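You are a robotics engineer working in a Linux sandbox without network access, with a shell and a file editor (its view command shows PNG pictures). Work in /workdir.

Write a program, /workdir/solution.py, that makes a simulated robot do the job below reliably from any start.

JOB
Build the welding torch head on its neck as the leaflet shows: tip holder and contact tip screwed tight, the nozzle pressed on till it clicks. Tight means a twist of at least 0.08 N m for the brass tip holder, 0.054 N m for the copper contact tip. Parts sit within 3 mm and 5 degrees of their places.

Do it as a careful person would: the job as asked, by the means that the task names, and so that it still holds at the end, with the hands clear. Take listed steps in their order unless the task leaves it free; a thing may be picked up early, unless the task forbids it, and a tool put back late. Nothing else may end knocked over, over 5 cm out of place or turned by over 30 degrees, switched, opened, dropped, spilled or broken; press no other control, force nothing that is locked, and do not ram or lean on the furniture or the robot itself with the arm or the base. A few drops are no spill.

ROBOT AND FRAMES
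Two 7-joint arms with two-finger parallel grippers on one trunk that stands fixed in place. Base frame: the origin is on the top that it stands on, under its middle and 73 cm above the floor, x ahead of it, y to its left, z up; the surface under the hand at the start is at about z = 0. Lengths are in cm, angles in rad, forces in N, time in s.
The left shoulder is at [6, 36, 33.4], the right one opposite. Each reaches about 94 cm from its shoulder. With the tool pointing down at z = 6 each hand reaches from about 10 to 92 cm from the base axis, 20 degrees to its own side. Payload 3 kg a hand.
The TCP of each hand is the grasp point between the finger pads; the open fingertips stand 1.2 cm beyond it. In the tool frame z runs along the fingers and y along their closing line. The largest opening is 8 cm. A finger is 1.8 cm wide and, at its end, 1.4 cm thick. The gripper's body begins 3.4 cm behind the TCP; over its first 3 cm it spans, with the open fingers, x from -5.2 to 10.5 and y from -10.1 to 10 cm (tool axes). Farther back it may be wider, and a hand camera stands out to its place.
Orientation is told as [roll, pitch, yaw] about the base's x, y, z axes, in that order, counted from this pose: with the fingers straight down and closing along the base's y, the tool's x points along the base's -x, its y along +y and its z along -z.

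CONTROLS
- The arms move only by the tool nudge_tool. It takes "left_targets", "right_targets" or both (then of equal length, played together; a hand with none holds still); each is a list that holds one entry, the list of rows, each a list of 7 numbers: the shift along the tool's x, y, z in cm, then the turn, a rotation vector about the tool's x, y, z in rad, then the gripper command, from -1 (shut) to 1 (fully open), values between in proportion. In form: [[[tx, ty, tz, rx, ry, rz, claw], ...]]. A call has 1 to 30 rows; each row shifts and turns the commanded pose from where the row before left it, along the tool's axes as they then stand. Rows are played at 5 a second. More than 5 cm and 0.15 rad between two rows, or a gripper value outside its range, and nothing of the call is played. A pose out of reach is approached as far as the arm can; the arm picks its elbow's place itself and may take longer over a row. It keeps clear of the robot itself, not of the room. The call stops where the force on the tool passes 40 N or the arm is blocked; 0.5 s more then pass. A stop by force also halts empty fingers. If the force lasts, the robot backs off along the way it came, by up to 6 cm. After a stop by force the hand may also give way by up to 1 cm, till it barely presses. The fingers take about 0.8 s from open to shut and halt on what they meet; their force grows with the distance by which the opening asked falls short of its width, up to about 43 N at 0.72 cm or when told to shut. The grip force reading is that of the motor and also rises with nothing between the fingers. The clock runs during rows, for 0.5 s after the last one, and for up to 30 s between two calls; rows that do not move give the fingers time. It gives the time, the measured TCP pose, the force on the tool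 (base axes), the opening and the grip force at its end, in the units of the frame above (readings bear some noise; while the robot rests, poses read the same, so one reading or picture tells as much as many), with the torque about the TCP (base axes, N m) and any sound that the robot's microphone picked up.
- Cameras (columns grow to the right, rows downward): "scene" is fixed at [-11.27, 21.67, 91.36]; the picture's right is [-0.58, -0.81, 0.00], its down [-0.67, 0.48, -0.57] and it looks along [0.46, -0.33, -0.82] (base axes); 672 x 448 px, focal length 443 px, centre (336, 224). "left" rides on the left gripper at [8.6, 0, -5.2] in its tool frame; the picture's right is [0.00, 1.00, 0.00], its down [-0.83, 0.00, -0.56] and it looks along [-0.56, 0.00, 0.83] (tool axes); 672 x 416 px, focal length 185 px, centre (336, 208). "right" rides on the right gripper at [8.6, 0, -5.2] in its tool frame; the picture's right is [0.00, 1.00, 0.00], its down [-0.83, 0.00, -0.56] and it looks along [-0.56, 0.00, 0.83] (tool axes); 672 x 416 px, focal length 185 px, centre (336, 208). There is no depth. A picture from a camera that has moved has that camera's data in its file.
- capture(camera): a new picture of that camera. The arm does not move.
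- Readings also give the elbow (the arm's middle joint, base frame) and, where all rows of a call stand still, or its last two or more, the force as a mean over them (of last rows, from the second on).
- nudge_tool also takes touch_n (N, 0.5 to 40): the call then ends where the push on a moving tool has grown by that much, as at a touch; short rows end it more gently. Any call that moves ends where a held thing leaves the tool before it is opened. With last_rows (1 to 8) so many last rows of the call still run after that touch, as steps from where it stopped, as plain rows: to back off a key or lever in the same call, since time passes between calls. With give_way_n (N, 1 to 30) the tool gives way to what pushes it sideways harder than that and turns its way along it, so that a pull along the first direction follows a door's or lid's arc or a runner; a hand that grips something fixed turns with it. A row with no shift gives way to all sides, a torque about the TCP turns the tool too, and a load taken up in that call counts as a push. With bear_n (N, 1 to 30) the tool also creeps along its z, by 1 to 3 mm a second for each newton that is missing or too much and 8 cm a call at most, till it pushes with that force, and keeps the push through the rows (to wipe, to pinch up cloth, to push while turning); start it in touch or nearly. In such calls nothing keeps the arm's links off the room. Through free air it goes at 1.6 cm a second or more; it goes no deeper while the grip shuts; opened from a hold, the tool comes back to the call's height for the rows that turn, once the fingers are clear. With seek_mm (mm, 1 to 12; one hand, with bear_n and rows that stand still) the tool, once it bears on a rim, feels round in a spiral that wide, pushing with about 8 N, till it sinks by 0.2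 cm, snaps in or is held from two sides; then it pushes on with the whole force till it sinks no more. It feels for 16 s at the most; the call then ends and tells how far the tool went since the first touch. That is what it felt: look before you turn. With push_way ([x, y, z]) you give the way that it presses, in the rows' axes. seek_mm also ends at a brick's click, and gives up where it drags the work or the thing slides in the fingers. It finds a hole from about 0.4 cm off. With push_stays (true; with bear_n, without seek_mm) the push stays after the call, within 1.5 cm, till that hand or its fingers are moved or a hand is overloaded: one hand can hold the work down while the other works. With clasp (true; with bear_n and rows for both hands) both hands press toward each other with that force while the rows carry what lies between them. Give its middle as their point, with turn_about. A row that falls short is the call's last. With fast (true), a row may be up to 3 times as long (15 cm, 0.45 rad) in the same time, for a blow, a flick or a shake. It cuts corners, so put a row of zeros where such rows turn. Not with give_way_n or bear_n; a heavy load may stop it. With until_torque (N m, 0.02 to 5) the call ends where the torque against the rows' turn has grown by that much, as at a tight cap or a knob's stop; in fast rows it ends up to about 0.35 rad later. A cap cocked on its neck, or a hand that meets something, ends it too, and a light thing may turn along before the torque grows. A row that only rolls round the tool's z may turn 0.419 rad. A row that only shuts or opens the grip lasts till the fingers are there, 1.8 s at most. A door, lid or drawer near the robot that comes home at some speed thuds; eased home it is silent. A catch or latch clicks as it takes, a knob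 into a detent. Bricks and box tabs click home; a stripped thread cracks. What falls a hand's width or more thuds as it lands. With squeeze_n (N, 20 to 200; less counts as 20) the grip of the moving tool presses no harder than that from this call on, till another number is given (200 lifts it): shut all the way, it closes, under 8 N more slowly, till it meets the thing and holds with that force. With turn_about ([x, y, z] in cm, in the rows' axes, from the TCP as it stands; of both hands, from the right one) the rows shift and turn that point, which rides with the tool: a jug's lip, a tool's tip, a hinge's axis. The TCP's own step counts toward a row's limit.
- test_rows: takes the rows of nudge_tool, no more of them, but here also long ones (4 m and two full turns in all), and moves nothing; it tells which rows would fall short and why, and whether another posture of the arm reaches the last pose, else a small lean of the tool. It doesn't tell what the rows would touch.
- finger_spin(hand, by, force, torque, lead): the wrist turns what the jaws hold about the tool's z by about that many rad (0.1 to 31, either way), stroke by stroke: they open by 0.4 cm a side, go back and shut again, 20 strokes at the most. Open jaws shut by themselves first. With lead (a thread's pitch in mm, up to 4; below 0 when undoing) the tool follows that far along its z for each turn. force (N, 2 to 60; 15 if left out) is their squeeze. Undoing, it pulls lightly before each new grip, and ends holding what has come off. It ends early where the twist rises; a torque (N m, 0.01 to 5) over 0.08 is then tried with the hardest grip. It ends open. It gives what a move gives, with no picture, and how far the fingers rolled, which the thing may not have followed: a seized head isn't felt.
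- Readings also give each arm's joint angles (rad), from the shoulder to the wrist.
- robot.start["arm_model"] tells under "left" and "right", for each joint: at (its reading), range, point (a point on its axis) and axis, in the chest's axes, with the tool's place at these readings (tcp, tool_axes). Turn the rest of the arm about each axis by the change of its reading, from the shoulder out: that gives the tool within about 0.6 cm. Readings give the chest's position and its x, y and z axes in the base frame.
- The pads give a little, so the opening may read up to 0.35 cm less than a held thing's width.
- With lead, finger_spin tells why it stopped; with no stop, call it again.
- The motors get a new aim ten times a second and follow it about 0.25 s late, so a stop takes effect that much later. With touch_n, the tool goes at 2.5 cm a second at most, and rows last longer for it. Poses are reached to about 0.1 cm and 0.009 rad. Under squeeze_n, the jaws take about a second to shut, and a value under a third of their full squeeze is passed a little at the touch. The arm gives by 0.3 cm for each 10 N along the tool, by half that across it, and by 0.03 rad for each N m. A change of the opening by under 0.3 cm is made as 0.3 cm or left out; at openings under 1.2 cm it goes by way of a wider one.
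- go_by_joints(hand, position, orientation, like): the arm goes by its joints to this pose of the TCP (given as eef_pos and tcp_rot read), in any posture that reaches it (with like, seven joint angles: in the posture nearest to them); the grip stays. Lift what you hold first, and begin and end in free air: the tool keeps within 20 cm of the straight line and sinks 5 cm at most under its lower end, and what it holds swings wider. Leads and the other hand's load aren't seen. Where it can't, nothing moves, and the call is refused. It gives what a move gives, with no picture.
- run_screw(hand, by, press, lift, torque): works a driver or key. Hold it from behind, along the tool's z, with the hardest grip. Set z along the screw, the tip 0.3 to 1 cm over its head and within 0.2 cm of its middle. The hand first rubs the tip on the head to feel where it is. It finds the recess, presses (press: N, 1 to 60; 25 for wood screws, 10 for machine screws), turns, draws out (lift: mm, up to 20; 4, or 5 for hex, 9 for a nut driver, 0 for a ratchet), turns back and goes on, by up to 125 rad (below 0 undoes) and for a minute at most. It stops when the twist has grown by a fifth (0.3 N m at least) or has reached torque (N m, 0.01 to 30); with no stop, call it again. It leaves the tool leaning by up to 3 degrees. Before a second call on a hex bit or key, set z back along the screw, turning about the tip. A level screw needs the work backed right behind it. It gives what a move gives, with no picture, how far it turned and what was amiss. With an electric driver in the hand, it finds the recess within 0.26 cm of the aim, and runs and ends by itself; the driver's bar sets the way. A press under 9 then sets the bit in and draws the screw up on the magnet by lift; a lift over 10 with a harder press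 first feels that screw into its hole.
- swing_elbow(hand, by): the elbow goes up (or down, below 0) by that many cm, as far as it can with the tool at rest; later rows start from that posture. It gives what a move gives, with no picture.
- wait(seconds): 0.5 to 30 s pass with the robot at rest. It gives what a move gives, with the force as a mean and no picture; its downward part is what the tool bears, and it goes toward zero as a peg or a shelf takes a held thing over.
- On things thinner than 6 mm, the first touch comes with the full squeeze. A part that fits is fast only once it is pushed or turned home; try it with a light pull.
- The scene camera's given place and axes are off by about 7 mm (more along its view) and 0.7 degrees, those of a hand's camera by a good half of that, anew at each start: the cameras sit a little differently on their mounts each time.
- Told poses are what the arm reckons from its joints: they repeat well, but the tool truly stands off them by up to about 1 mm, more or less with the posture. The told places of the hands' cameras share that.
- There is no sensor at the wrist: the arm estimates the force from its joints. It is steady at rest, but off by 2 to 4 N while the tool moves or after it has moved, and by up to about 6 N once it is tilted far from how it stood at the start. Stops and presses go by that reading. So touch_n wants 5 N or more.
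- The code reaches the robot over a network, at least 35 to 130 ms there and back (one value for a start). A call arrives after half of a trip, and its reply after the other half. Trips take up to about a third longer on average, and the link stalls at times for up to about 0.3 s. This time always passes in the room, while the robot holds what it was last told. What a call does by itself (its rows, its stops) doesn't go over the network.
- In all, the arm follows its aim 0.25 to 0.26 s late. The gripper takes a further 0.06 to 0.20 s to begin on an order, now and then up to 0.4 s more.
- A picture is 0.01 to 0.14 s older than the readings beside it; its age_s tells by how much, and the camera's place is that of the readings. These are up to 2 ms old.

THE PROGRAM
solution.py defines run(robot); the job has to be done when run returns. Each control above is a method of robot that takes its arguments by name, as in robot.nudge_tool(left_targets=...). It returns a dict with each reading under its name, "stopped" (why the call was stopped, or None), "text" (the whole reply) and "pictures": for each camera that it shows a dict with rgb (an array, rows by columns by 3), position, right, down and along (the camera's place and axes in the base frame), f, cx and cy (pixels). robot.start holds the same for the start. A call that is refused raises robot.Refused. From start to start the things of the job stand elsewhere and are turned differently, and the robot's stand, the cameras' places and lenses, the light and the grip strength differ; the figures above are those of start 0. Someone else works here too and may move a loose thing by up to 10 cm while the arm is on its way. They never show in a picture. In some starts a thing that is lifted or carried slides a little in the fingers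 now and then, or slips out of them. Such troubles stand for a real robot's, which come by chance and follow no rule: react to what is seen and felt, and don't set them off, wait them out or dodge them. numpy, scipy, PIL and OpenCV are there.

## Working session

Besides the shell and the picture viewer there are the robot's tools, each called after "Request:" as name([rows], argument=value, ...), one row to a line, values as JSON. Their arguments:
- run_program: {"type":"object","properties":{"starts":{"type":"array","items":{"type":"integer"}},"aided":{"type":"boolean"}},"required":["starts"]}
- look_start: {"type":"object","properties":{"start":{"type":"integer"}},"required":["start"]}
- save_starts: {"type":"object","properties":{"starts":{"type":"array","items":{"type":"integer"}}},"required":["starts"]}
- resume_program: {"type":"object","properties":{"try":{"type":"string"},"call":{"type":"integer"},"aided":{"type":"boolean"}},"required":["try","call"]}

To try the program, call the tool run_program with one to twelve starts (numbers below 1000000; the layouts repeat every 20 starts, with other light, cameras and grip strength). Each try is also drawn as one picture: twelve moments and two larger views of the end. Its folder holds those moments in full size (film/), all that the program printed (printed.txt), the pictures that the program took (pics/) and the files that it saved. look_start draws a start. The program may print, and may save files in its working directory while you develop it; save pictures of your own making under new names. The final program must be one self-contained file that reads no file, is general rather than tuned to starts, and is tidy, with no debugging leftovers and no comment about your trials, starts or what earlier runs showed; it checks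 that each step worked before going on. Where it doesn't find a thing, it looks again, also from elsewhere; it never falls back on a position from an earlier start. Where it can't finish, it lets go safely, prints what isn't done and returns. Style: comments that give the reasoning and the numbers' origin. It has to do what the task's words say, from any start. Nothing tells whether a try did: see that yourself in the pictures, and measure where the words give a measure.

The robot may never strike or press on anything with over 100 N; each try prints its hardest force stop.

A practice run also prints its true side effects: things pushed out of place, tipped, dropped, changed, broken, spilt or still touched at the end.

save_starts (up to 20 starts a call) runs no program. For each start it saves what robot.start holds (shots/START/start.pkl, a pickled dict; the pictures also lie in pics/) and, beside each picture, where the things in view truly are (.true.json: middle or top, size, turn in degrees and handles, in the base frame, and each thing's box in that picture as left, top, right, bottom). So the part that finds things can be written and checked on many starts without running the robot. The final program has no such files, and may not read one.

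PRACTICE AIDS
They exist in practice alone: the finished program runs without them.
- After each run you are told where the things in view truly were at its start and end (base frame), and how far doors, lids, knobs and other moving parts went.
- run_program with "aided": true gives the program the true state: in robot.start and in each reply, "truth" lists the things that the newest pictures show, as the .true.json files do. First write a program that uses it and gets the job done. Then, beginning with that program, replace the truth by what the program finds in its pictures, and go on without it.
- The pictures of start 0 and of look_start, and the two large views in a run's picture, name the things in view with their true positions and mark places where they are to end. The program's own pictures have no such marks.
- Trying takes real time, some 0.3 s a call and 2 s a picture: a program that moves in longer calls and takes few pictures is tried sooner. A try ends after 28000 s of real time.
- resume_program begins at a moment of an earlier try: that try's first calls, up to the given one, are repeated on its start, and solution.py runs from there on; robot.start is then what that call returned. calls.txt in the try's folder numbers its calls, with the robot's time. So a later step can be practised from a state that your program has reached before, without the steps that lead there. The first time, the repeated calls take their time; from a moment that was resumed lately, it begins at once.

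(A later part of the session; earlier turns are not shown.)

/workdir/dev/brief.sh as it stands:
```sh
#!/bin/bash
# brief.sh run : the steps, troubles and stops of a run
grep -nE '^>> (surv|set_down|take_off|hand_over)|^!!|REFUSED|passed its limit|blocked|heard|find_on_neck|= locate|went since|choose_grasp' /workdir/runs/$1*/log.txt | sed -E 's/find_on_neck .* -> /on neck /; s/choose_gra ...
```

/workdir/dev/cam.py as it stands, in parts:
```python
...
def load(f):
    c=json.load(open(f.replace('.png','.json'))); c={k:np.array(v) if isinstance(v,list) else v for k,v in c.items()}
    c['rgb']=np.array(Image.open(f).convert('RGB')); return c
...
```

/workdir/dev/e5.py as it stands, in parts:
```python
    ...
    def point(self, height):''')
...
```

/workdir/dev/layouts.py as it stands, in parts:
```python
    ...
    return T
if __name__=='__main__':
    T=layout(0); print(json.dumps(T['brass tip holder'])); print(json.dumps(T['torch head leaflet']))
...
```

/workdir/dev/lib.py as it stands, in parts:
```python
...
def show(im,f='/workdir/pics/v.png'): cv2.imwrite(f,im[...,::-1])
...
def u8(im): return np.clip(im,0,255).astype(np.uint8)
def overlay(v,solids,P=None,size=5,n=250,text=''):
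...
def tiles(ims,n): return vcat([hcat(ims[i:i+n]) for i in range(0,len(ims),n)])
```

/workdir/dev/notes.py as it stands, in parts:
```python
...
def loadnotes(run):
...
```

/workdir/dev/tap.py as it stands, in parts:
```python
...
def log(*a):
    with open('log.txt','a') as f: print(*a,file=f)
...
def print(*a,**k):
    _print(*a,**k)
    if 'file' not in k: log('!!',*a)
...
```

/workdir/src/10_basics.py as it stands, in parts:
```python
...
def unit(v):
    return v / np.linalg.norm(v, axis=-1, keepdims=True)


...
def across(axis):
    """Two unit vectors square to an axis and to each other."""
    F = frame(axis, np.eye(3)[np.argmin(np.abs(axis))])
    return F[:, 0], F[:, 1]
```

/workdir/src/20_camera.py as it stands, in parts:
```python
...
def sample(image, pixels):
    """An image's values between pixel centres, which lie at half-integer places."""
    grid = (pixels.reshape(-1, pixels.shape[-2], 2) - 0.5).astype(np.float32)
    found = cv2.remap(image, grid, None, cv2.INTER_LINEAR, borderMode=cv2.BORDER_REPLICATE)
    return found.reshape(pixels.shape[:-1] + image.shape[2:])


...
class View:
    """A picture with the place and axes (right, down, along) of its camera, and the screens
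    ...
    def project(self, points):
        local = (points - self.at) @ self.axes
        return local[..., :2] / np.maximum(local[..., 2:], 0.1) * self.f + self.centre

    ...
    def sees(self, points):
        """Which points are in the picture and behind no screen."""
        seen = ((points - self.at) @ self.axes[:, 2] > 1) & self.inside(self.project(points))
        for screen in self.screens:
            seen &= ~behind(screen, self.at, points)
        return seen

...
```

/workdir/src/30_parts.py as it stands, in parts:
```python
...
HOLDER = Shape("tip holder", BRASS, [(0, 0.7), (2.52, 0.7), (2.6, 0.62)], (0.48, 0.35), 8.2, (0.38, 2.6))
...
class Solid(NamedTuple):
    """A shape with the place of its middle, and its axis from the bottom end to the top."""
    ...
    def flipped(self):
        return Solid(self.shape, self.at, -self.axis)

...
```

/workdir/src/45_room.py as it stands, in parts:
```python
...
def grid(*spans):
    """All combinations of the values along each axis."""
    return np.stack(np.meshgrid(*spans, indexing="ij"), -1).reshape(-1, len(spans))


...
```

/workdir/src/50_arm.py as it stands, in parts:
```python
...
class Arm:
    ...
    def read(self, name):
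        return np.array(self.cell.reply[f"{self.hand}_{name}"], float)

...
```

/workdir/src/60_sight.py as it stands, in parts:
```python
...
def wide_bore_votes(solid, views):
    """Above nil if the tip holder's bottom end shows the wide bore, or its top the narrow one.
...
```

View /workdir/runs/032_start0/film.png

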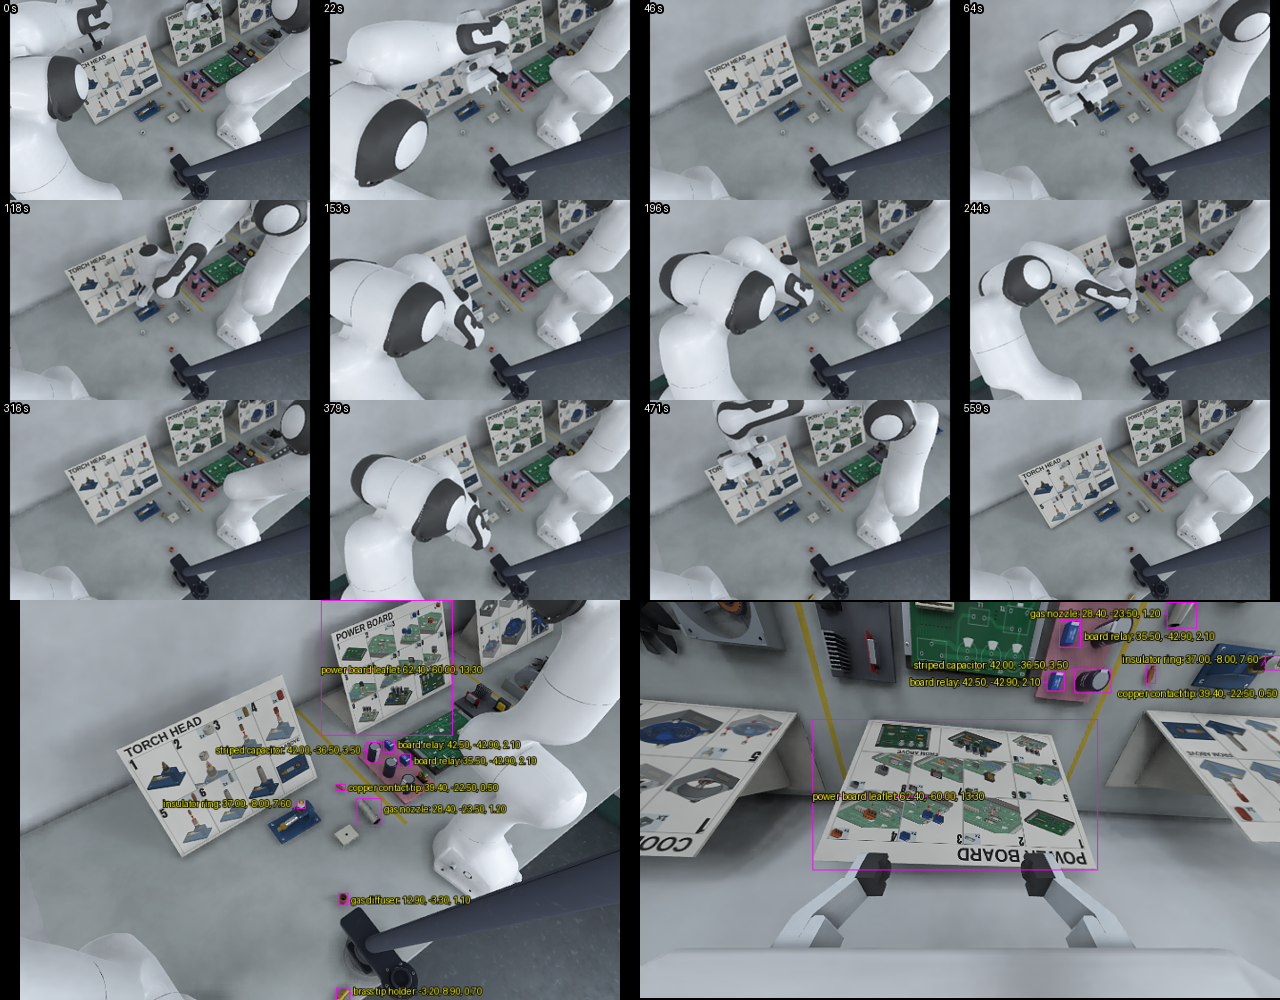

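```bash
cd /workdir && cat dev/notes.py; grep -n 'def ' dev/lib.py; grep -n 'capture' runs/032_start3/log.txt | sed -n '17,24p;60,75p' | cut -c1-150; dev/brief.sh 032_start3 | tail -32
```

```text
exec(open('/workdir/dev/lib.py').read())
SH={s.name:s for s in PARTS+(NECK,)}
def loadnotes(run):
    start,rec=pickle.load(open(f'/workdir/runs/{run}/rec.pkl','rb'))
    N,V=pickle.load(open(f'/workdir/runs/{run}/notes.pkl','rb'))
    views={}
    for n,(at,axes,screens,gain) in V.items():
        _,k,r=rec[n-1]; c=dict(r['pictures'][k['camera']]); c['rgb']=cv2.imdecode(c['rgb'],1)
        v=View(c,at,axes,screens,gain); v.n=n; v.truth=r.get('truth',[]); v.hand=k['camera']; views[n]=v
    def un(x):
        if isinstance(x,tuple) and x and isinstance(x[0],str):
            if x[0]=='solid': return Solid(SH[x[1]],x[2],x[3])
            if x[0]=='view': return views[x[1]]
        if isinstance(x,list): return [un(y) for y in x]
        return x
    return [(n,un(a),un(r)) for n,a,r in N],views,rec
4:def loadlog(f,cal=None):
14:def rect(v,P,axis,w,lo,hi,S=150):
25:def hcat(ims):
27:def vcat(ims):
29:def show(im,f='/workdir/pics/v.png'): cv2.imwrite(f,im[...,::-1])
30:def zoom(v,P,size=4,n=400,up=(0,0,1)):
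34:def plane(v,O,ex,ey,xr,yr,S=40,grid=1):
43:def loadrec(run,cal=None):
63:def tru(c,name):
66:def gains(L):
74:def u8(im): return np.clip(im,0,255).astype(np.uint8)
75:def overlay(v,solids,P=None,size=5,n=250,text=''):
85:def tiles(ims,n): return vcat([hcat(ims[i:i+n]) for i in range(0,len(ims),n)])
61:#55 capture right ring [35.2, -5.9, 0.6]/0 diffuser [27.0, -7.7, 1.1]/0 holder [35.0, 24.9, 0.7]/90 tip [44.6, 4.2, 0.5]/90 nozzle [19.5, -5.5, 1.2
72:#64 capture left ring [35.2, -5.9, 0.6]/0 diffuser [27.0, -7.7, 1.1]/0 holder [35.0, 24.9, 0.7]/90 tip [44.6, 4.2, 0.5]/90 nozzle [19.5, -5.5, 1.2]
74:#66 capture left ring [35.2, -5.9, 0.6]/0 diffuser [27.0, -7.7, 1.1]/0 holder [35.0, 24.9, 0.7]/90 tip [44.6, 4.2, 0.5]/90 nozzle [19.5, -5.5, 1.2]
76:#68 capture left ring [35.2, -5.9, 0.6]/0 diffuser [27.0, -7.7, 1.1]/0 holder [35.0, 24.9, 0.7]/90 tip [44.6, 4.2, 0.5]/90 nozzle [19.5, -5.5, 1.2]
84:#73 capture left ring [35.2, -5.9, 0.6]/0 diffuser [27.0, -7.7, 1.1]/0 holder [35.0, 24.9, 0.7]/90 tip [44.6, 4.2, 0.5]/90 nozzle [19.5, -5.5, 1.2]
89:#78 capture left ring [35.2, -5.9, 0.6]/0 diffuser [27.0, -7.7, 1.1]/0 holder [35.0, 24.9, 0.7]/90 tip [44.6, 4.2, 0.5]/90 nozzle [19.5, -5.5, 1.2]
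98:#83 capture left ring [35.2, -5.9, 0.6]/0 diffuser [27.0, -7.7, 1.1]/0 holder [35.0, 24.9, 0.7]/90 tip [44.6, 4.2, 0.5]/90 nozzle [19.5, -5.5, 1.2]
103:#86 capture left ring [35.2, -5.9, 0.6]/0 diffuser [27.0, -7.7, 1.1]/0 holder [35.0, 24.9, 0.7]/90 tip [44.6, 4.2, 0.5]/90 nozzle [19.5, -5.5, 1.2
337:#249 capture left ring [37.0, 7.0, 7.6]/0 diffuser [27.0, -7.7, 1.1]/0 holder [35.0, 24.9, 0.7]/90 tip [44.6, 4.2, 0.5]/90 nozzle [19.5, -5.5, 1.2
339:#251 capture left ring [37.0, 7.0, 7.6]/0 diffuser [27.0, -7.7, 1.1]/0 holder [35.0, 24.9, 0.7]/90 tip [44.6, 4.2, 0.5]/90 nozzle [19.5, -5.5, 1.2
346:#258 capture right ring [37.0, 7.0, 7.6]/0 diffuser [27.0, -7.7, 1.1]/0 holder [35.0, 24.9, 0.7]/90 tip [44.6, 4.2, 0.5]/90 nozzle [19.5, -5.5, 1.
348:#260 capture right ring [37.0, 7.0, 7.6]/0 diffuser [27.0, -7.7, 1.1]/0 holder [35.0, 24.9, 0.7]/90 tip [44.6, 4.2, 0.5]/90 nozzle [19.5, -5.5, 1.
350:#262 capture right ring [37.0, 7.0, 7.6]/0 diffuser [27.0, -7.7, 1.1]/0 holder [35.0, 24.9, 0.7]/90 tip [44.6, 4.2, 0.5]/90 nozzle [19.5, -5.5, 1.
355:#266 capture right ring [37.0, 7.0, 7.6]/0 diffuser [27.0, -7.7, 1.1]/0 holder [35.0, 24.9, 0.7]/90 tip [44.6, 4.2, 0.5]/90 nozzle [19.5, -5.5, 1.
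360:#271 capture right ring [37.0, 7.0, 7.6]/0 diffuser [27.0, -7.7, 1.1]/0 holder [35.0, 24.9, 0.7]/90 tip [44.6, 4.2, 0.5]/90 nozzle [19.5, -5.5, 1.
365:#276 capture right ring [37.0, 7.0, 7.6]/0 diffuser [27.0, -7.7, 1.1]/0 holder [35.0, 24.9, 0.7]/90 tip [44.6, 4.2, 0.5]/90 nozzle [19.5, -5.5, 1.
375:#281 capture right ring [37.0, 7.0, 7.6]/0 diffuser [27.0, -7.7, 1.1]/0 holder [35.0, 24.9, 0.7]/90 tip [44.6, 4.2, 0.5]/90 nozzle [19.5, -5.5, 1.
381:#284 capture right ring [37.0, 7.0, 7.6]/0 diffuser [27.0, -7.7, 1.1]/0 holder [35.0, 24.9, 0.7]/90 tip [44.6, 4.2, 0.5]/90 nozzle [19.5, -5.5, 1.
390:#289 capture right ring [37.0, 7.0, 7.6]/0 diffuser [27.0, -7.7, 1.1]/0 holder [35.0, 24.9, 0.7]/90 tip [44.6, 4.2, 0.5]/90 nozzle [19.5, -5.5, 1.
396:#292 capture right ring [37.0, 7.0, 7.6]/0 diffuser [27.0, -7.7, 1.1]/0 holder [35.0, 24.9, 0.7]/90 tip [44.6, 4.2, 0.5]/90 nozzle [19.5, -5.5, 1.
414:#301 capture right ring [37.0, 7.0, 7.6]/0 diffuser [27.0, -7.7, 1.1]/0 holder [39.2, 12.5, 1.4]/90 tip [44.6, 4.2, 0.5]/90 nozzle [19.5, -5.5, 1.
416:#303 capture right ring [37.0, 7.0, 7.6]/0 diffuser [27.0, -7.7, 1.1]/0 holder [39.2, 12.5, 1.4]/90 tip [44.6, 4.2, 0.5]/90 nozzle [19.5, -5.5, 1.
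418:#305 capture right ring [37.0, 7.0, 7.6]/0 diffuser [27.0, -7.7, 1.1]/0 holder [39.2, 12.5, 1.4]/90 tip [44.6, 4.2, 0.5]/90 nozzle [19.5, -5.5, 1.
425:#312 capture left ring [37.0, 7.0, 7.6]/0 diffuser [27.0, -7.7, 1.1]/0 holder [39.2, 12.5, 1.4]/90 tip [44.6, 4.2, 0.5]/90 nozzle [19.5, -5.5, 1.2
184:  = holder [35.02 25.    0.69] right, pass [  0.  -0. -81.]
193:!! Attempt 1: the tip holder is not where it was seen.
198:>> survey ()
219:  = locate holder[34.9 24.8  0.9] diffuser[26.9 -7.7  1.2] tip[44.4  4.2  0.5] nozzle[19.4 -5.4  1.3] 21s
242:  = holder [35.03 24.94  0.68] right, pass [-0.  0. 98.]
257:  = holder [35.02 24.97  0.7 ] right, pass [  0.   0. -82.]
266:  = holder [35.03 24.95  0.68] right, pass [ 0.  0. 99.]
275:  = holder [35.02 24.97  0.7 ] right, pass [  0.   0. -82.]
284:!! Attempt 2: the tip holder is not where it was seen.
289:>> survey ()
310:  = locate holder[ 21.2 -15.   -0. ] diffuser[26.8 -7.7  1.4] tip[44.5  4.3  0.4] nozzle[19.4 -5.5  1.3] 18s
325:!! Attempt 3: the tip holder is not where it was seen.
330:>> survey ()
351:  = locate holder[34.9 24.9  0.7] diffuser[26.9 -7.7  1.3] tip[44.5  4.3  0.5] nozzle[19.4 -5.4  1.2] 12s
370:  = holder [35.05 24.96  0.69] right, pass [  0.  -0. 100.]
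385:  = holder [35.02 24.97  0.71] right, pass [  0.  -0. -81.]
403:#295 r [34.85, 25.82, 21.08] heard: thud
404:!! Attempt 4: the tip holder slipped out of the fingers.
410:>> survey ()
430:  = locate holder[39.1 12.5  1. ] diffuser[26.8 -7.7  1.2] tip[44.4  4.3  0.6] nozzle[19.4 -5.4  1.2] 12s
453:!! Attempt 5: no hand can get at the tip holder.
458:>> survey ()
479:  = locate holder[39.1 12.6  1. ] diffuser[26.9 -7.7  1.5] tip[44.5  4.3  0.6] nozzle[19.4 -5.5  1.2] 15s
502:!! Attempt 6: no hand can get at the tip holder.
507:>> survey ()
528:  = locate holder[39.1 12.5  1.4] diffuser[26.9 -7.7  1.2] tip[44.5  4.2  0.5] nozzle[19.5 -5.5  1.3] 19s
551:!! Attempt 7: no hand can get at the tip holder.
556:>> survey ()
577:  = locate holder[39.1 12.5  1. ] diffuser[26.9 -7.7  1.2] tip[44.4  4.2  0.6] nozzle[19.5 -5.4  1.3] 19s
600:!! Attempt 8: no hand can get at the tip holder.
607:!! Attempt 1: the right hand did not get where it was sent.
612:!! Not fitted: tip holder, gas diffuser, contact tip, gas nozzle.
```

```bash
cd /workdir && sed -n '166,193p;228,284p' runs/032_start3/log.txt | grep -E 'votes|shows|choose|^!!' | cut -c1-170; python3 - <<'EOF'
exec(open('/workdir/dev/notes.py').read())
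N,V,rec=loadnotes('032_start3')
print([n for n in V if n>300][:14])
ims=[u8(cv2.resize(V[n].rgb[40:330,130:540],None,fx=1.5,fy=1.5,interpolation=cv2.INTER_CUBIC)) for n in [n for n in V if n>316][:4]]
show(tiles(ims,2))
EOF
```

```text
  = choose_grasp (, holder@[35.01 24.98  0.7 ]/[ 0.15 -0.99  0.  ]) -> (right, pass p[34.87 25.89  1.33] rpy[  0.  -0. -81.] op3.0 c-1.50) 0.0s
  = shows (v134, holder@[35.01 24.98  0.7 ]/[ 0.15 -0.99  0.  ]) -> True 0.0s
  = wide_bore_votes (holder@[35.02 24.97  0.67]/[ 0.16 -0.99  0.  ], (v111, v116, v121, v126, v129, v134)) -> -0.011 0.0s
  = choose_grasp (, holder@[35.02 24.97  0.67]/[-0.16  0.99 -0.  ]) -> (right, pass p[35.17 24.06  1.33] rpy[ 0.  0. 99.] op3.0 c-1.50) 0.0s
  = shows (v139, holder@[35.02 24.97  0.67]/[-0.16  0.99 -0.  ]) -> True 0.0s
  = wide_bore_votes (holder@[35.02 25.    0.69]/[-0.15  0.99 -0.  ], (v111, v116, v121, v126, v129, v134, v139)) -> -0.094 0.0s
  = choose_grasp (, holder@[35.02 25.    0.69]/[ 0.15 -0.99  0.  ]) -> (right, pass p[34.88 25.91  1.33] rpy[  0.  -0. -81.] op3.0 c-1.50) 0.0s
  = shows (v144, holder@[35.02 25.    0.69]/[ 0.15 -0.99  0.  ]) -> True 0.0s
  = wide_bore_votes (holder@[35.02 24.97  0.68]/[ 0.16 -0.99  0.  ], (v111, v116, v121, v126, v129, v134, v139, v144)) -> -0.066 0.0s
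!! Attempt 1: the tip holder is not where it was seen.
  = shows (v183, holder@[35.08 24.94  0.74]/[ 0.14 -0.99  0.01]) -> True 0.0s
  = wide_bore_votes (holder@[35.03 24.94  0.68]/[ 0.14 -0.99  0.  ], (v173, v178, v183)) -> -0.042 0.0s
  = choose_grasp (, holder@[35.03 24.94  0.68]/[-0.14  0.99 -0.  ]) -> (right, pass p[35.16 24.03  1.33] rpy[-0.  0. 98.] op3.0 c-1.50) 0.0s
  = shows (v188, holder@[35.03 24.94  0.68]/[-0.14  0.99 -0.  ]) -> True 0.0s
  = wide_bore_votes (holder@[35.03 24.96  0.69]/[-0.14  0.99  0.  ], (v173, v178, v183, v188)) -> 0.011 0.0s
  = shows (v191, holder@[35.03 24.96  0.69]/[-0.14  0.99  0.  ]) -> True 0.0s
  = wide_bore_votes (holder@[35.02 24.97  0.7 ]/[-0.14  0.99  0.  ], (v173, v178, v183, v188, v191)) -> -0.196 0.0s
  = choose_grasp (, holder@[35.02 24.97  0.7 ]/[ 0.14 -0.99 -0.  ]) -> (right, pass p[34.89 25.88  1.33] rpy[  0.   0. -82.] op3.0 c-1.50) 0.0s
  = shows (v196, holder@[35.02 24.97  0.7 ]/[ 0.14 -0.99 -0.  ]) -> True 0.0s
  = wide_bore_votes (holder@[35.03 24.95  0.68]/[ 0.15 -0.99  0.  ], (v173, v178, v183, v188, v191, v196)) -> -0.007 0.0s
  = choose_grasp (, holder@[35.03 24.95  0.68]/[-0.15  0.99 -0.  ]) -> (right, pass p[35.17 24.04  1.33] rpy[ 0.  0. 99.] op3.0 c-1.50) 0.0s
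  = shows (v201, holder@[35.03 24.95  0.68]/[-0.15  0.99 -0.  ]) -> True 0.0s
  = wide_bore_votes (holder@[35.02 24.97  0.7 ]/[-0.14  0.99  0.  ], (v173, v178, v183, v188, v191, v196, v201)) -> -0.100 0.0s
  = choose_grasp (, holder@[35.02 24.97  0.7 ]/[ 0.14 -0.99 -0.  ]) -> (right, pass p[34.89 25.88  1.33] rpy[  0.   0. -82.] op3.0 c-1.50) 0.0s
  = shows (v206, holder@[35.02 24.97  0.7 ]/[ 0.14 -0.99 -0.  ]) -> True 0.0s
  = wide_bore_votes (holder@[35.03 24.95  0.68]/[ 0.15 -0.99  0.  ], (v173, v178, v183, v188, v191, v196, v201, v206)) -> -0.077 0.0s
!! Attempt 2: the tip holder is not where it was seen.
[301, 303, 305, 312, 314, 316, 324, 329, 334, 340, 342, 344, 351, 353]
```

View /workdir/pics/v.png

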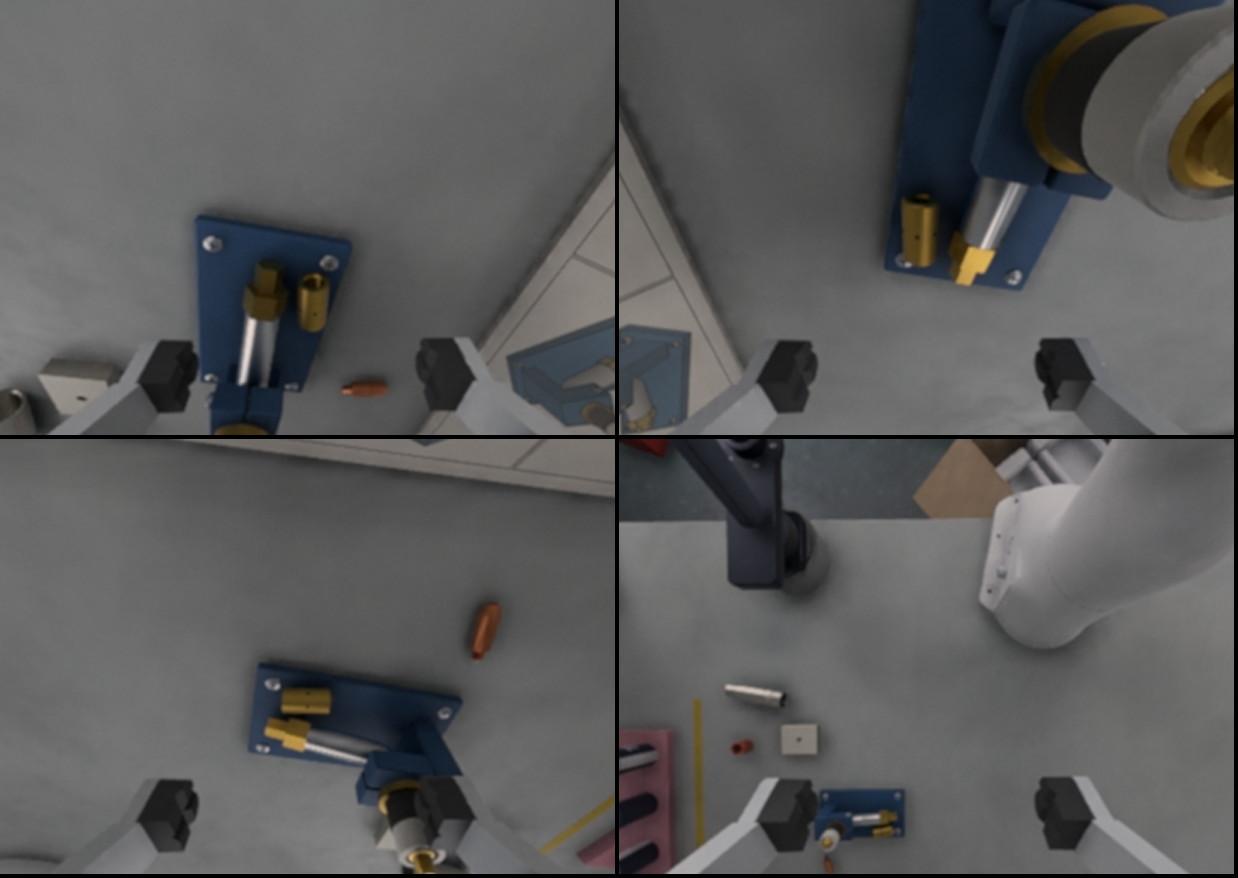

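```bash
cd /workdir && sed -n '30,33p;75,85p' dev/lib.py; python3 - <<'EOF'
exec(open('/workdir/dev/notes.py').read())
N,V,rec=loadnotes('032_start3')
S=Solid(HOLDER,np.array([35.02,24.97,0.69]),unit(np.array([0.15,-0.99,0])))
ims=[]
for n in (111,116,121,126,129,134,139,144,188,191):
    v=V[n]; print(n,(v.at-S.at).round(1),round(wide_bore_votes(S,[v]),3))
    ims.append(overlay(v,[],S.at,4,250,str(n)))
show(tiles(ims,5))
EOF
```

```text
def zoom(v,P,size=4,n=400,up=(0,0,1)):
    P=np.asarray(P,float); a=unit(P-v.at); r=unit(np.cross(a,up)); d=np.cross(a,r)
    g=(np.arange(n)+.5-n/2)/n*size; X=P+g[None,:,None]*r+g[:,None,None]*d
    return cv2.remap(v.rgb,(v.project(X)-.5).astype(np.float32),None,cv2.INTER_CUBIC)
def overlay(v,solids,P=None,size=5,n=250,text=''):
    P=solids[0].at if P is None else np.asarray(P,float)
    u=v.project(P); d=max((P-v.at)@v.axes[:,2],1); w=size*v.f/d; s=n/w
    M=np.array([[s,0,n/2-s*(u[0]-.5)-.5],[0,s,n/2-s*(u[1]-.5)-.5]])
    im=u8(cv2.warpAffine(v.rgb,M,(n,n),flags=cv2.INTER_CUBIC))
    for so,col in zip(solids,((0,255,0),(255,0,255),(0,255,255),(255,255,0))):
        pts=so.edges(v)[0]
        for q in (v.project(pts)-u)*s+n/2-.5: cv2.circle(im,(int(q[0]*8),int(q[1]*8)),8,col,-1,cv2.LINE_AA,3)
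    for i,t in enumerate(text.split('\n')): cv2.putText(im,t,(2,12+13*i),0,.4,(255,255,0),1)
    return im
def tiles(ims,n): return vcat([hcat(ims[i:i+n]) for i in range(0,len(ims),n)])
111 [ 1.1 -9.3 10. ] 0.027
116 [-1.4  9.2 10. ] -0.055
121 [ 9.1  1.3 10. ] 0.0
126 [ 1.2 -9.3  9.2] 0.024
129 [ 1.3 -9.2  5.7] 0.2
134 [-1.2  9.3  9.1] -0.102
139 [ 1.4 -9.2  9.2] 0.026
144 [-1.3  9.3  9.2] -0.086
188 [ 1.2 -9.3  9.2] 0.022
191 [ 1.1 -9.2  5.6] 0.191
```

View /workdir/pics/v.png

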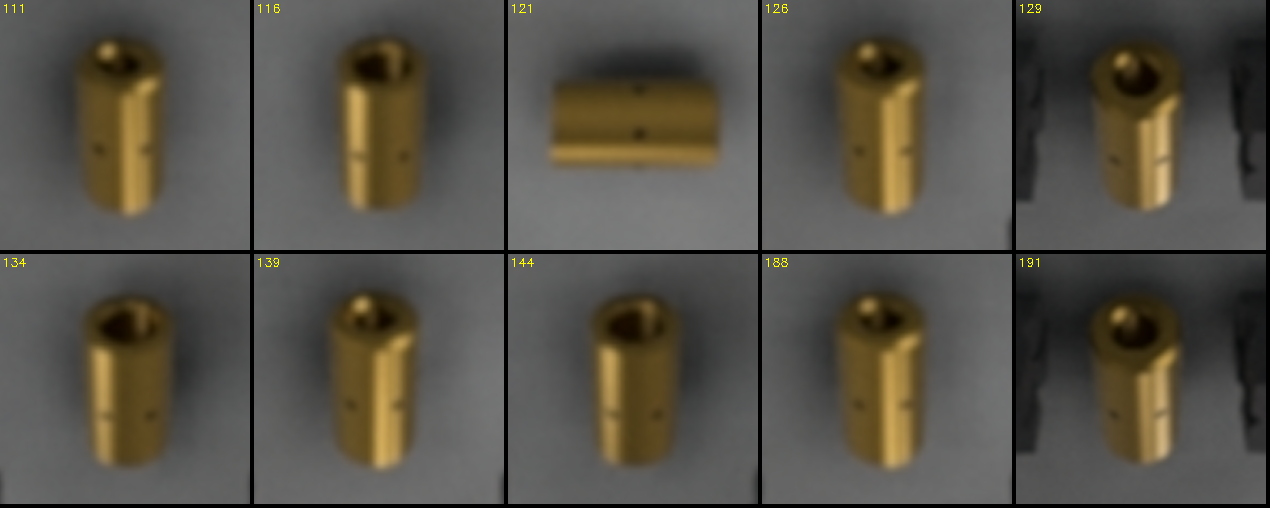

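```bash
cd /workdir && ls runs/*/notes.pkl | wc -l; cat > dev/t19.py <<'EOF'
exec(open('/workdir/dev/notes.py').read())
import glob
D=[]
for f in sorted(glob.glob('/workdir/runs/*/notes.pkl')):
    run=f.split('/')[-2]
    try: N,V,rec=loadnotes(run)
    except Exception as e: print(run,'skip',e); continue
    groups={}
    for n,a,r in N:
        if n=='wide_bore_votes':
            s,vs=a
            key=tuple((s.at/1.5).round().astype(int))
            for k in groups:
                if np.linalg.norm(groups[k]['s'].at-s.at)<0.8 and abs(groups[k]['s'].axis@s.axis)>0.95: key=k
            g=groups.setdefault(key,dict(s=s,views={}))
            if s.axis@g['s'].axis<0: s=s.flipped()
            for v in vs: g['views'][v.n]=(v,s)
    for g in groups.values():
        D.append((run,g['s'].at,g['s'].axis,[(dict(rgb=u8(v.rgb),f=v.f,cx=v.centre[0],cy=v.centre[1]),v.at,v.axes,v.screens,v.n,s.at,s.axis) for v,s in g['views'].values()]))
        t=[t for t in list(g['views'].values())[0][0].truth if t['name']=='brass tip holder']
        print(len(D)-1,run,g['s'].at.round(1),g['s'].axis.round(2),len(g['views']),t and (t[0]['centre'],t[0]['yaw'],t[0]['tilt']))
pickle.dump(D,open('/workdir/dev/bores.pkl','wb'))
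EOF
python3 dev/t19.py
```

```text
19
0 027_start10 [24.4 22.5  0.7] [0.58 0.82 0.  ] 4 ([24.4, 22.4, 0.7], -123.0, 90)
1 027_start10 [35.9  1.  22.1] [-0.    0.72  0.7 ] 3 ([35.9, 0.9, 22.1], -89.0, 45)
2 028_start10 [24.4 22.5  0.7] [-0.56 -0.83  0.  ] 4 ([24.4, 22.4, 0.7], -123.0, 90)
3 028_start10 [35.9  1.1 22.2] [-0.    0.72  0.7 ] 3 ([35.9, 1.1, 22.2], -94.0, 45)
4 028_start3 [35.  24.9  0.7] [ 0.1 -1.   0. ] 6 ([35.0, 24.9, 0.7], -82.0, 90)
5 028_start3 [15.9  7.9  0.7] [-0.04 -1.   -0.  ] 4 ([15.9, 7.8, 0.7], 180.0, 90)
6 028_start3 [35.9  1.2 22.3] [0.   0.74 0.67] 3 ([35.9, 1.1, 22.2], -80.0, 45)
7 031_start12 [23.7  6.5  0.7] [-0.76 -0.65  0.  ] 5 ([23.7, 6.5, 0.7], 41.0, 90)
8 031_start12 [ 18.  -22.1   0.7] [-1.   -0.01 -0.  ] 8 ([18.0, -22.2, 0.7], -90.0, 90)
9 031_start12 [18.   9.9  0.7] [ 0.01 -1.    0.  ] 5 ([18.0, 9.9, 0.7], 180.0, 90)
10 031_start12 [36.   1.1 22.2] [0.   0.71 0.7 ] 4 ([36.0, 1.1, 22.1], -100.0, 45)
11 031_start3 [35.  25.   0.7] [ 0.14 -0.99  0.  ] 7 ([35.0, 24.9, 0.7], -82.0, 90)
12 031_start3 [35.9  1.1 22.2] [-0.    0.72  0.7 ] 4 ([36.0, 1.1, 22.2], -92.0, 45)
13 032_start0 [ 34.9 -13.9   0.7] [ 0.28  0.96 -0.  ] 5 ([34.9, -13.9, 0.7], 74.0, 90)
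14 032_start0 [ 30.3 -11.3   0.7] [-0.45  0.89 -0.  ] 5 ([30.3, -11.3, 0.7], -153.0, 90)
15 032_start0 [25.9 -0.1  0.6] [ 0.01 -1.    0.  ] 5 ([25.9, -0.1, 0.7], -180.0, 90)
16 032_start21 [37.3 -1.3  0.7] [ 0.47  0.88 -0.  ] 5 ([37.4, -1.3, 0.7], 62.0, 90)
17 032_start21 [36.8  4.4  0.7] [-0.96 -0.28  0.  ] 5 ([37.0, 4.3, 0.7], 104.0, 90)
18 032_start21 [26.6 14.   0.7] [-0.03 -1.    0.  ] 5 ([26.7, 14.0, 0.7], 178.0, 90)
19 032_start21 [36.   1.1 22.2] [-0.    0.72  0.7 ] 4 ([36.0, 1.1, 22.1], 146.0, 45)
20 032_start3 [35.  25.   0.7] [ 0.14 -0.99  0.  ] 23 ([35.0, 24.9, 0.7], -82.0, 90)
21 032_start3 [39.3 12.6  1.4] [ 0.17 -0.99 -0.  ] 12 ([39.2, 12.5, 1.4], -170.0, 90)
22 032_start9 [ 35.6 -15.8   0.7] [ 0.98  0.2  -0.  ] 5 ([35.6, -15.8, 0.7], 11.0, 90)
23 032_start9 [ 33.1 -19.9   0.7] [1.   0.01 0.  ] 5 ([33.1, -19.9, 0.7], -89.0, 90)
```

```bash
cd /workdir && cat > dev/t20.py <<'EOF'
exec(open('/workdir/dev/lib.py').read())
D=pickle.load(open('/workdir/dev/bores.pkl','rb'))
def ends(k):
    out=[]
    for pic,at,axes,screens,n,sa,sx in D[k][3]:
        v=View(pic,at,axes,screens); s=Solid(HOLDER,sa,sx)
        for sign,c in zip((1,-1),s.point([0,HOLDER.length])):
            ray=v.at-c; facing=-sign*unit(ray)@s.axis
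            if facing>0.45 and v.sees(c): out.append((v,s,sign,c,facing,np.linalg.norm(ray),n))
    return out
def patch(v,s,c,n=90,size=2.0):
    w=unit(np.cross(s.axis,v.at-c)); u=np.cross(w,s.axis); g=(np.arange(n)+.5-n/2)/n*size
    return cv2.remap(v.rgb,(v.project(c+g[None,:,None]*w-g[:,None,None]*u)-.5).astype(np.float32),None,cv2.INTER_CUBIC)
if __name__=='__main__':
    rows=[]
    for k in range(len(D)):
        E=ends(k); row=[]
        for sg in (1,-1):
            e=sorted([e for e in E if e[2]==sg],key=lambda e:e[5])[:3]
            ims=[]
            for v,s,sign,c,fa,d,n in e:
                im=u8(patch(v,s,c)*1.5); cv2.putText(im,'%d %.0f %+.2f'%(k,d,wide_bore_votes(s,[v])),(0,9),0,.33,(0,255,255),1); ims.append(im)
            row+=ims+[np.zeros((90,90,3),np.uint8)]*(3-len(ims))+[np.full((90,8,3),255,np.uint8)]
        rows.append(np.hstack(row))
    show(np.hstack([np.vstack(rows[:12]),np.full((1080,30,3),200,np.uint8),np.vstack(rows[12:])]))
EOF
python3 dev/t20.py
```

```text
(no output)
```

View /workdir/pics/v.png

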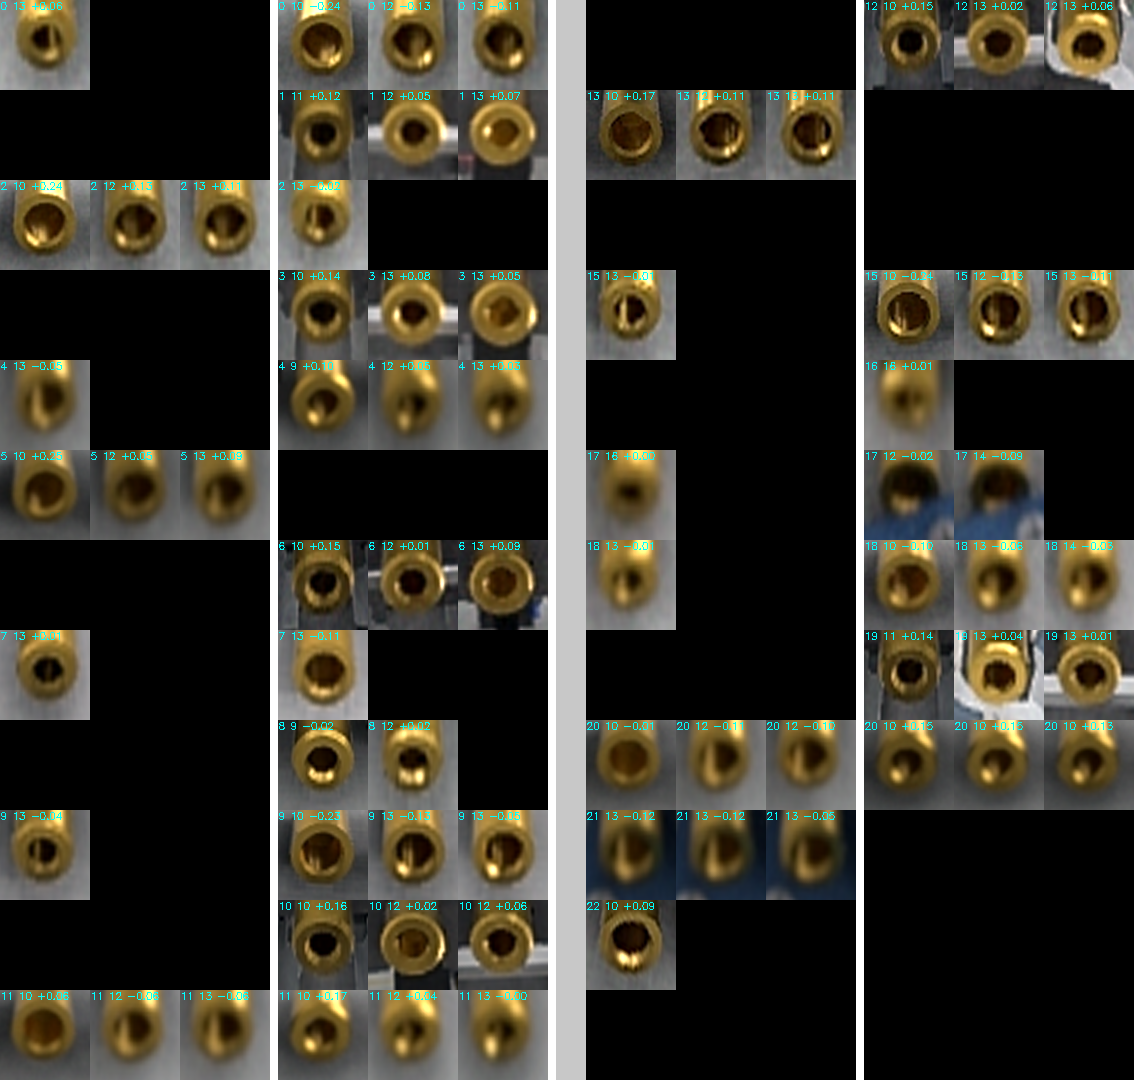

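```bash
cd /workdir && cat > dev/t21.py <<'EOF'
__name__='x'; exec(open('/workdir/dev/t20.py').read())
LAB={k:1 for k in range(24)}; LAB.update({0:-1,7:-1,9:-1,15:-1,17:-1,18:-1}); del LAB[16]
def feats(v,s,c):
    u,w=across(s.axis); circle=np.array([np.cos(a)*u+np.sin(a)*w for a in np.arange(24)*np.pi/12])
    radii=np.arange(0.2,0.66,0.02); sh=grid(*[np.linspace(-.1,.1,7)]*2)@[u,w]
    P=c+sh[:,None,None]+radii[None,:,None,None]*circle
    I=sample(v.rgb,v.project(P))+3
    out=[]
    for ch in (np.log(I[...,1]),np.log(I[...,1]/I[...,0])):
        d=ch[:,4:]-ch[:,:-4]; rr=radii[2:-2]
        for sc in (np.median(d,2),np.mean(np.tanh(d/ (np.abs(d).mean()*2)),2)):
            out.append(rr[sc.max(0).argmax()])
    return out
R=[]
for k in LAB:
    for v,s,sign,c,fa,d,n in ends(k):
        R.append([k,sign*LAB[k],d,fa,wide_bore_votes(s,[v])*LAB[k]]+feats(v,s,c))
R=np.array(R)
for lo,hi in((0,11.2),(11.2,14),(14,30)):
  for lab in(1,-1):
    m=(R[:,1]==lab)&(R[:,2]>=lo)&(R[:,2]<hi); print(lo,'wide' if lab>0 else 'narrow',m.sum(),'old wrong',(R[m,4]<0).sum())
    for j in range(5,R.shape[1]): print('    ',j,np.sort((R[m,j]*100).round().astype(int)))
EOF
python3 dev/t21.py
```

```text
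0 wide 10 old wrong 1
     5 [36 38 38 38 40 42 42 42 42 42]
     6 [32 38 38 40 40 42 42 42 42 42]
     7 [30 36 36 38 38 40 40 42 42 42]
     8 [30 38 38 38 40 40 40 42 42 42]
0 narrow 12 old wrong 1
     5 [24 24 24 24 24 24 26 26 26 26 26 28]
     6 [24 24 24 24 24 26 28 28 30 30 30 30]
     7 [24 24 24 24 24 24 24 24 24 26 28 30]
     8 [24 24 24 24 24 24 28 28 28 28 28 30]
11.2 wide 32 old wrong 15
     5 [24 24 24 24 24 24 24 24 24 26 26 26 26 26 26 26 28 28 30 36 36 36 38 38 38 38 40 40 40 40 54 60]
     6 [24 24 24 24 24 24 24 24 24 24 24 24 24 26 26 26 26 26 28 36 36 36 38 38 38 38 40 40 40 40 40 60]
     7 [24 24 24 24 24 24 24 24 24 24 24 24 24 24 24 24 28 28 30 30 32 32 36 36 38 38 38 38 48 56 58 60]
     8 [24 24 24 24 24 24 24 24 24 24 24 24 24 24 24 24 24 24 34 36 36 36 36 36 38 38 38 38 38 38 46 60]
11.2 narrow 35 old wrong 6
     5 [24 24 24 24 24 24 24 24 24 24 24 24 24 24 24 24 24 26 26 26 26 26 26 26 28 28 30 30 30 30 30 32 32 32 36]
     6 [24 24 24 24 24 24 24 24 24 26 26 26 26 26 26 26 26 26 26 28 28 28 28 28 28 28 28 30 30 30 30 32 32 32 32]
     7 [24 24 24 24 24 24 24 24 24 24 24 24 24 24 24 24 24 24 26 26 26 28 28 30 30 30 30 32 60 60 60 60 60 60 60]
     8 [24 24 24 24 24 24 24 24 24 24 24 24 24 24 24 24 24 26 26 26 26 26 26 26 26 26 28 28 28 30 30 30 32 32 44]
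14 wide 0 old wrong 0
     5 []
     6 []
     7 []
     8 []
14 narrow 1 old wrong 1
     5 [24]
     6 [24]
     7 [24]
     8 [24]
```

```bash
cd /workdir && cat > dev/t21.py <<'EOF'
__name__='x'; exec(open('/workdir/dev/t20.py').read())
LAB={k:1 for k in range(24)}; LAB.update({0:-1,7:-1,9:-1,15:-1,17:-1,18:-1}); del LAB[16]
def feats(v,s,c):
    u,w=across(s.axis); circle=np.array([np.cos(a)*u+np.sin(a)*w for a in np.arange(24)*np.pi/12])
    sh=grid(*[np.linspace(-.1,.1,7)]*2)@[u,w]; out=[]
    for rw,rn,h in((.40,.26,.05),(.40,.24,.05),(.40,.28,.05),(.42,.26,.07)):
        radii=np.array([rw-h,rw+h,rn-h,rn+h])
        I=np.log(sample(v.rgb,v.project(c+sh[:,None,None]+radii[None,:,None,None]*circle))[...,1]+3)
        a,b=np.median(I[:,1::2]-I[:,::2],2).max(0); out.append((a-b)/(abs(a)+abs(b)+.02))
    return out
R=[]
for k in LAB:
    for v,s,sign,c,fa,d,n in ends(k):
        R.append([k,sign*LAB[k],d,fa,wide_bore_votes(s,[v])*LAB[k]]+feats(v,s,c))
R=np.array(R)
for lo,hi in((0,11.2),(11.2,14)):
  for lab in(1,-1):
    m=(R[:,1]==lab)&(R[:,2]>=lo)&(R[:,2]<hi); print(lo,'wide' if lab>0 else 'narrow',m.sum(),'old wrong',(R[m,4]<0).sum())
    for j in range(5,R.shape[1]): print('    ',j,np.sort((R[m,j]*100).round().astype(int)))
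m=R[:,2]>11.2
for k in LAB: print(k,'W',(R[m&(R[:,0]==k)&(R[:,1]>0),5]*100).round(),'N',(R[m&(R[:,0]==k)&(R[:,1]<0),5]*100).round())
EOF
python3 dev/t21.py
```

```text
0 wide 10 old wrong 1
     5 [10 14 15 23 31 35 40 55 72 75]
     6 [ 9 23 23 25 34 43 46 54 79 82]
     7 [ 5  7  9 18 25 37 40 43 62 63]
     8 [ 8 10 21 22 26 27 34 47 62 66]
0 narrow 12 old wrong 1
     5 [-80 -71 -62 -58 -56 -55 -54 -53 -51 -50 -44 -35]
     6 [-80 -72 -61 -59 -55 -55 -53 -53 -52 -47 -45 -33]
     7 [-79 -68 -60 -57 -56 -52 -52 -52 -49 -46 -43 -33]
     8 [-75 -67 -63 -62 -62 -61 -56 -56 -55 -54 -51 -42]
11.2 wide 32 old wrong 15
     5 [-51 -49 -48 -46 -43 -43 -42 -41 -36 -33 -30 -28 -23 -20 -18 -17 -15 -11 -11   1  18  27  28  29  29  31  33  44  49  50  53  54]
     6 [-50 -49 -48 -45 -45 -44 -44 -43 -38 -33 -33 -33 -20 -19 -18 -17 -13 -12  -9  -6  20  27  36  41  45  47  49  50  51  62  63  65]
     7 [-49 -48 -45 -45 -43 -40 -38 -35 -33 -32 -25 -24 -20 -19 -18 -17 -15 -14 -13   6   6  10  13  17  20  23  24  29  31  48  57  58]
     8 [-53 -51 -47 -47 -46 -45 -44 -43 -40 -37 -33 -29 -28 -24 -22 -17 -17 -13 -12   0   6  15  17  20  26  32  37  38  39  41  49  53]
11.2 narrow 35 old wrong 6
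     5 [-74 -67 -65 -63 -61 -61 -59 -58 -54 -52 -52 -51 -50 -41 -40 -39 -39 -38 -37 -36 -36 -36 -36 -35 -34 -34 -33 -32 -32 -32 -32 -30 -26 -26 -22]
     6 [-72 -68 -67 -63 -62 -60 -58 -53 -51 -49 -49 -48 -47 -46 -44 -42 -42 -41 -40 -39 -39 -39 -38 -38 -38 -38 -37 -37 -36 -33 -28 -27 -24 -23 -23]
     7 [-72 -65 -64 -61 -61 -60 -59 -57 -56 -53 -52 -51 -49 -43 -41 -40 -38 -36 -35 -34 -34 -34 -34 -33 -32 -31 -31 -30 -29 -28 -27 -26 -25 -25 -16]
     8 [-71 -67 -66 -66 -63 -61 -59 -58 -56 -54 -53 -51 -46 -44 -43 -42 -42 -42 -41 -41 -40 -39 -39 -38 -38 -37 -37 -36 -34 -34 -33 -32 -23 -17  -7]
0 W [18. 49.] N [-32.]
1 W [] N [-51. -63.]
2 W [27. 29.] N [-33.]
3 W [] N [-38. -67.]
4 W [-33.] N [-39. -36. -32.]
5 W [-18. -11.] N []
6 W [] N [-30. -74.]
7 W [28.] N [-61.]
8 W [] N [-52.]
9 W [29. 44.] N [-65.]
10 W [] N [-32. -52. -54.]
11 W [-49. -36.] N [-36. -37.]
12 W [] N [-50. -26. -61.]
13 W [33. 54.] N []
14 W [] N []
15 W [50. 53.] N [-58.]
17 W [ 1. 31.] N [-34.]
18 W [-23. -15.] N [-35.]
19 W [] N [-22. -26. -59.]
20 W [-43. -41. -48. -46. -30. -51. -42. -43.] N [-36. -32. -39. -34. -36. -34. -40. -41.]
21 W [-28. -17. -20. -11.] N []
22 W [] N []
23 W [] N []
```

```bash
cd /workdir && python3 - <<'EOF'
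import json,glob
for s in range(20):
    T={}
    for f in glob.glob(f'/workdir/shots/{s}/**/*.true.json',recursive=True):
        d=json.load(open(f)); d=d if isinstance(d,list) else d.get('things',d)
        for t in d: T.setdefault(t['name'],t)
    if s==0: print(list(T))
    print(s,*['%s%s/%d/%d'%(n.split()[-1][:4],[round(x) for x in T[n]['centre'][:2]],T[n]['yaw'],T[n].get('tilt',0)) for n in('torch head leaflet','torch holder','contact tip rack','insulator ring','brass tip holder','gas diffuser','copper contact tip','gas nozzle') if n in T])
EOF
ls runs/*/state*.pkl
```

```text
['insulator ring', 'gas diffuser', 'brass tip holder', 'copper contact tip', 'gas nozzle', 'torch head leaflet', 'power board leaflet', 'board relay', 'striped capacitor', 'pink parts pad', 'ring choke']
0 leaf[55, -1]/-89/0 ring[28, 3]/-118/0 hold[35, -14]/74/90 diff[13, -3]/-131/0 tip[39, -22]/16/90 nozz[28, -24]/87/90
1 leaf[54, -2]/-90/0 ring[15, 7]/-6/0 hold[37, -1]/62/90 diff[25, 4]/-72/0 tip[16, 20]/110/90 nozz[32, -18]/-12/90
2 leaf[60, 3]/-87/0 ring[30, 1]/-146/0 hold[41, 9]/-170/90 diff[42, -5]/65/0 tip[36, 5]/145/90 nozz[24, 2]/180/90
3 leaf[60, 8]/-84/0 rack[26, 0]/-90/0 ring[35, -6]/22/0 hold[35, 25]/-82/90 diff[27, -8]/127/0 tip[45, 4]/16/90 nozz[20, -6]/-11/90
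4 leaf[56, 2]/-90/0 ring[12, 14]/-139/0 hold[20, -21]/-152/90 diff[24, 23]/-76/0 tip[41, 6]/39/90 nozz[35, 15]/-48/90
5 leaf[53, 21]/-92/0 rack[26, 6]/-90/0 ring[18, 2]/102/0 hold[25, 20]/-61/90 diff[31, 34]/-42/0 tip[30, 17]/170/90 nozz[19, 10]/1/90
6 leaf[53, 5]/-86/0 ring[18, -2]/22/0 hold[25, 8]/-111/90 diff[28, -10]/56/0 tip[24, 2]/-138/90 nozz[14, 7]/-34/90
7 leaf[58, -8]/-91/0 ring[27, -8]/-40/0 hold[25, 6]/-171/90 diff[26, -14]/-10/0 tip[40, -9]/135/90 nozz[33, 11]/45/90
8 leaf[53, 2]/-93/0 ring[37, -6]/-106/0 hold[33, -14]/9/90 diff[29, -22]/38/0 tip[21, -25]/144/90 nozz[13, 2]/147/90
9 leaf[54, -6]/-93/0 ring[38, -6]/-157/0 hold[36, -16]/11/90 diff[30, -15]/36/0 tip[28, -11]/177/114 nozz[23, 0]/-77/90
10 leaf[58, 14]/-99/0 ring[35, 24]/117/0 hold[24, 22]/-123/90 diff[26, -4]/-11/0 tip[41, 2]/-86/90 nozz[14, 19]/30/90
11 leaf[59, -6]/-92/0 rack[26, -4]/-90/0 ring[12, 7]/67/0 hold[42, 11]/169/90 diff[37, -10]/-136/0 tip[32, 21]/-84/90 nozz[21, 7]/135/90
12 leaf[53, 2]/-96/0 ring[37, 13]/124/0 hold[24, 6]/41/90 diff[32, -10]/-24/0 nozz[21, 0]/118/90
13 leaf[54, 16]/-98/0 ring[30, 12]/169/0 hold[25, 4]/-175/90 diff[21, 12]/-102/0 tip[19, -13]/82/90 nozz[34, -5]/-118/90
14 leaf[59, 6]/-89/0 ring[19, -8]/4/0 hold[43, 12]/159/90 diff[31, -2]/-77/0 tip[29, -14]/-144/90 nozz[23, 6]/-34/90
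15 leaf[62, -4]/-89/0 ring[23, 10]/-83/0 hold[25, -8]/74/90 diff[42, 9]/106/0 tip[20, -9]/-127/90 nozz[45, -14]/-62/90
16 leaf[58, 4]/-91/0 rack[26, -4]/-90/0 ring[33, 13]/-171/0 hold[44, -13]/93/90 diff[43, -7]/24/0 tip[29, 6]/-26/90 nozz[22, 3]/-86/90
17 leaf[61, 3]/-87/0 rack[26, 0]/-90/0 ring[22, 6]/18/0 hold[28, 25]/175/90 diff[44, -1]/178/0 tip[28, 9]/120/90 nozz[16, -8]/75/90
18 leaf[58, -4]/-91/0 rack[26, -4]/-90/0 ring[38, 14]/-2/0 hold[35, -4]/-113/90 diff[39, 21]/148/0 tip[27, 7]/22/90 nozz[18, 8]/167/90
19 leaf[59, 17]/-95/0 rack[26, 6]/-90/0 ring[22, 36]/90/0 hold[32, 7]/-180/90 diff[31, 14]/46/0 tip[39, -3]/119/90 nozz[13, 6]/30/90
runs/028_start10/state318.pkl
runs/028_start10/state338.pkl
runs/028_start10/state343.pkl
runs/031_start12/state164.pkl
runs/031_start3/state334.pkl
runs/031_start3/state336.pkl
runs/032_start0/state126.pkl
runs/032_start0/state87.pkl
runs/032_start21/state207.pkl
runs/032_start9/state183.pkl
```

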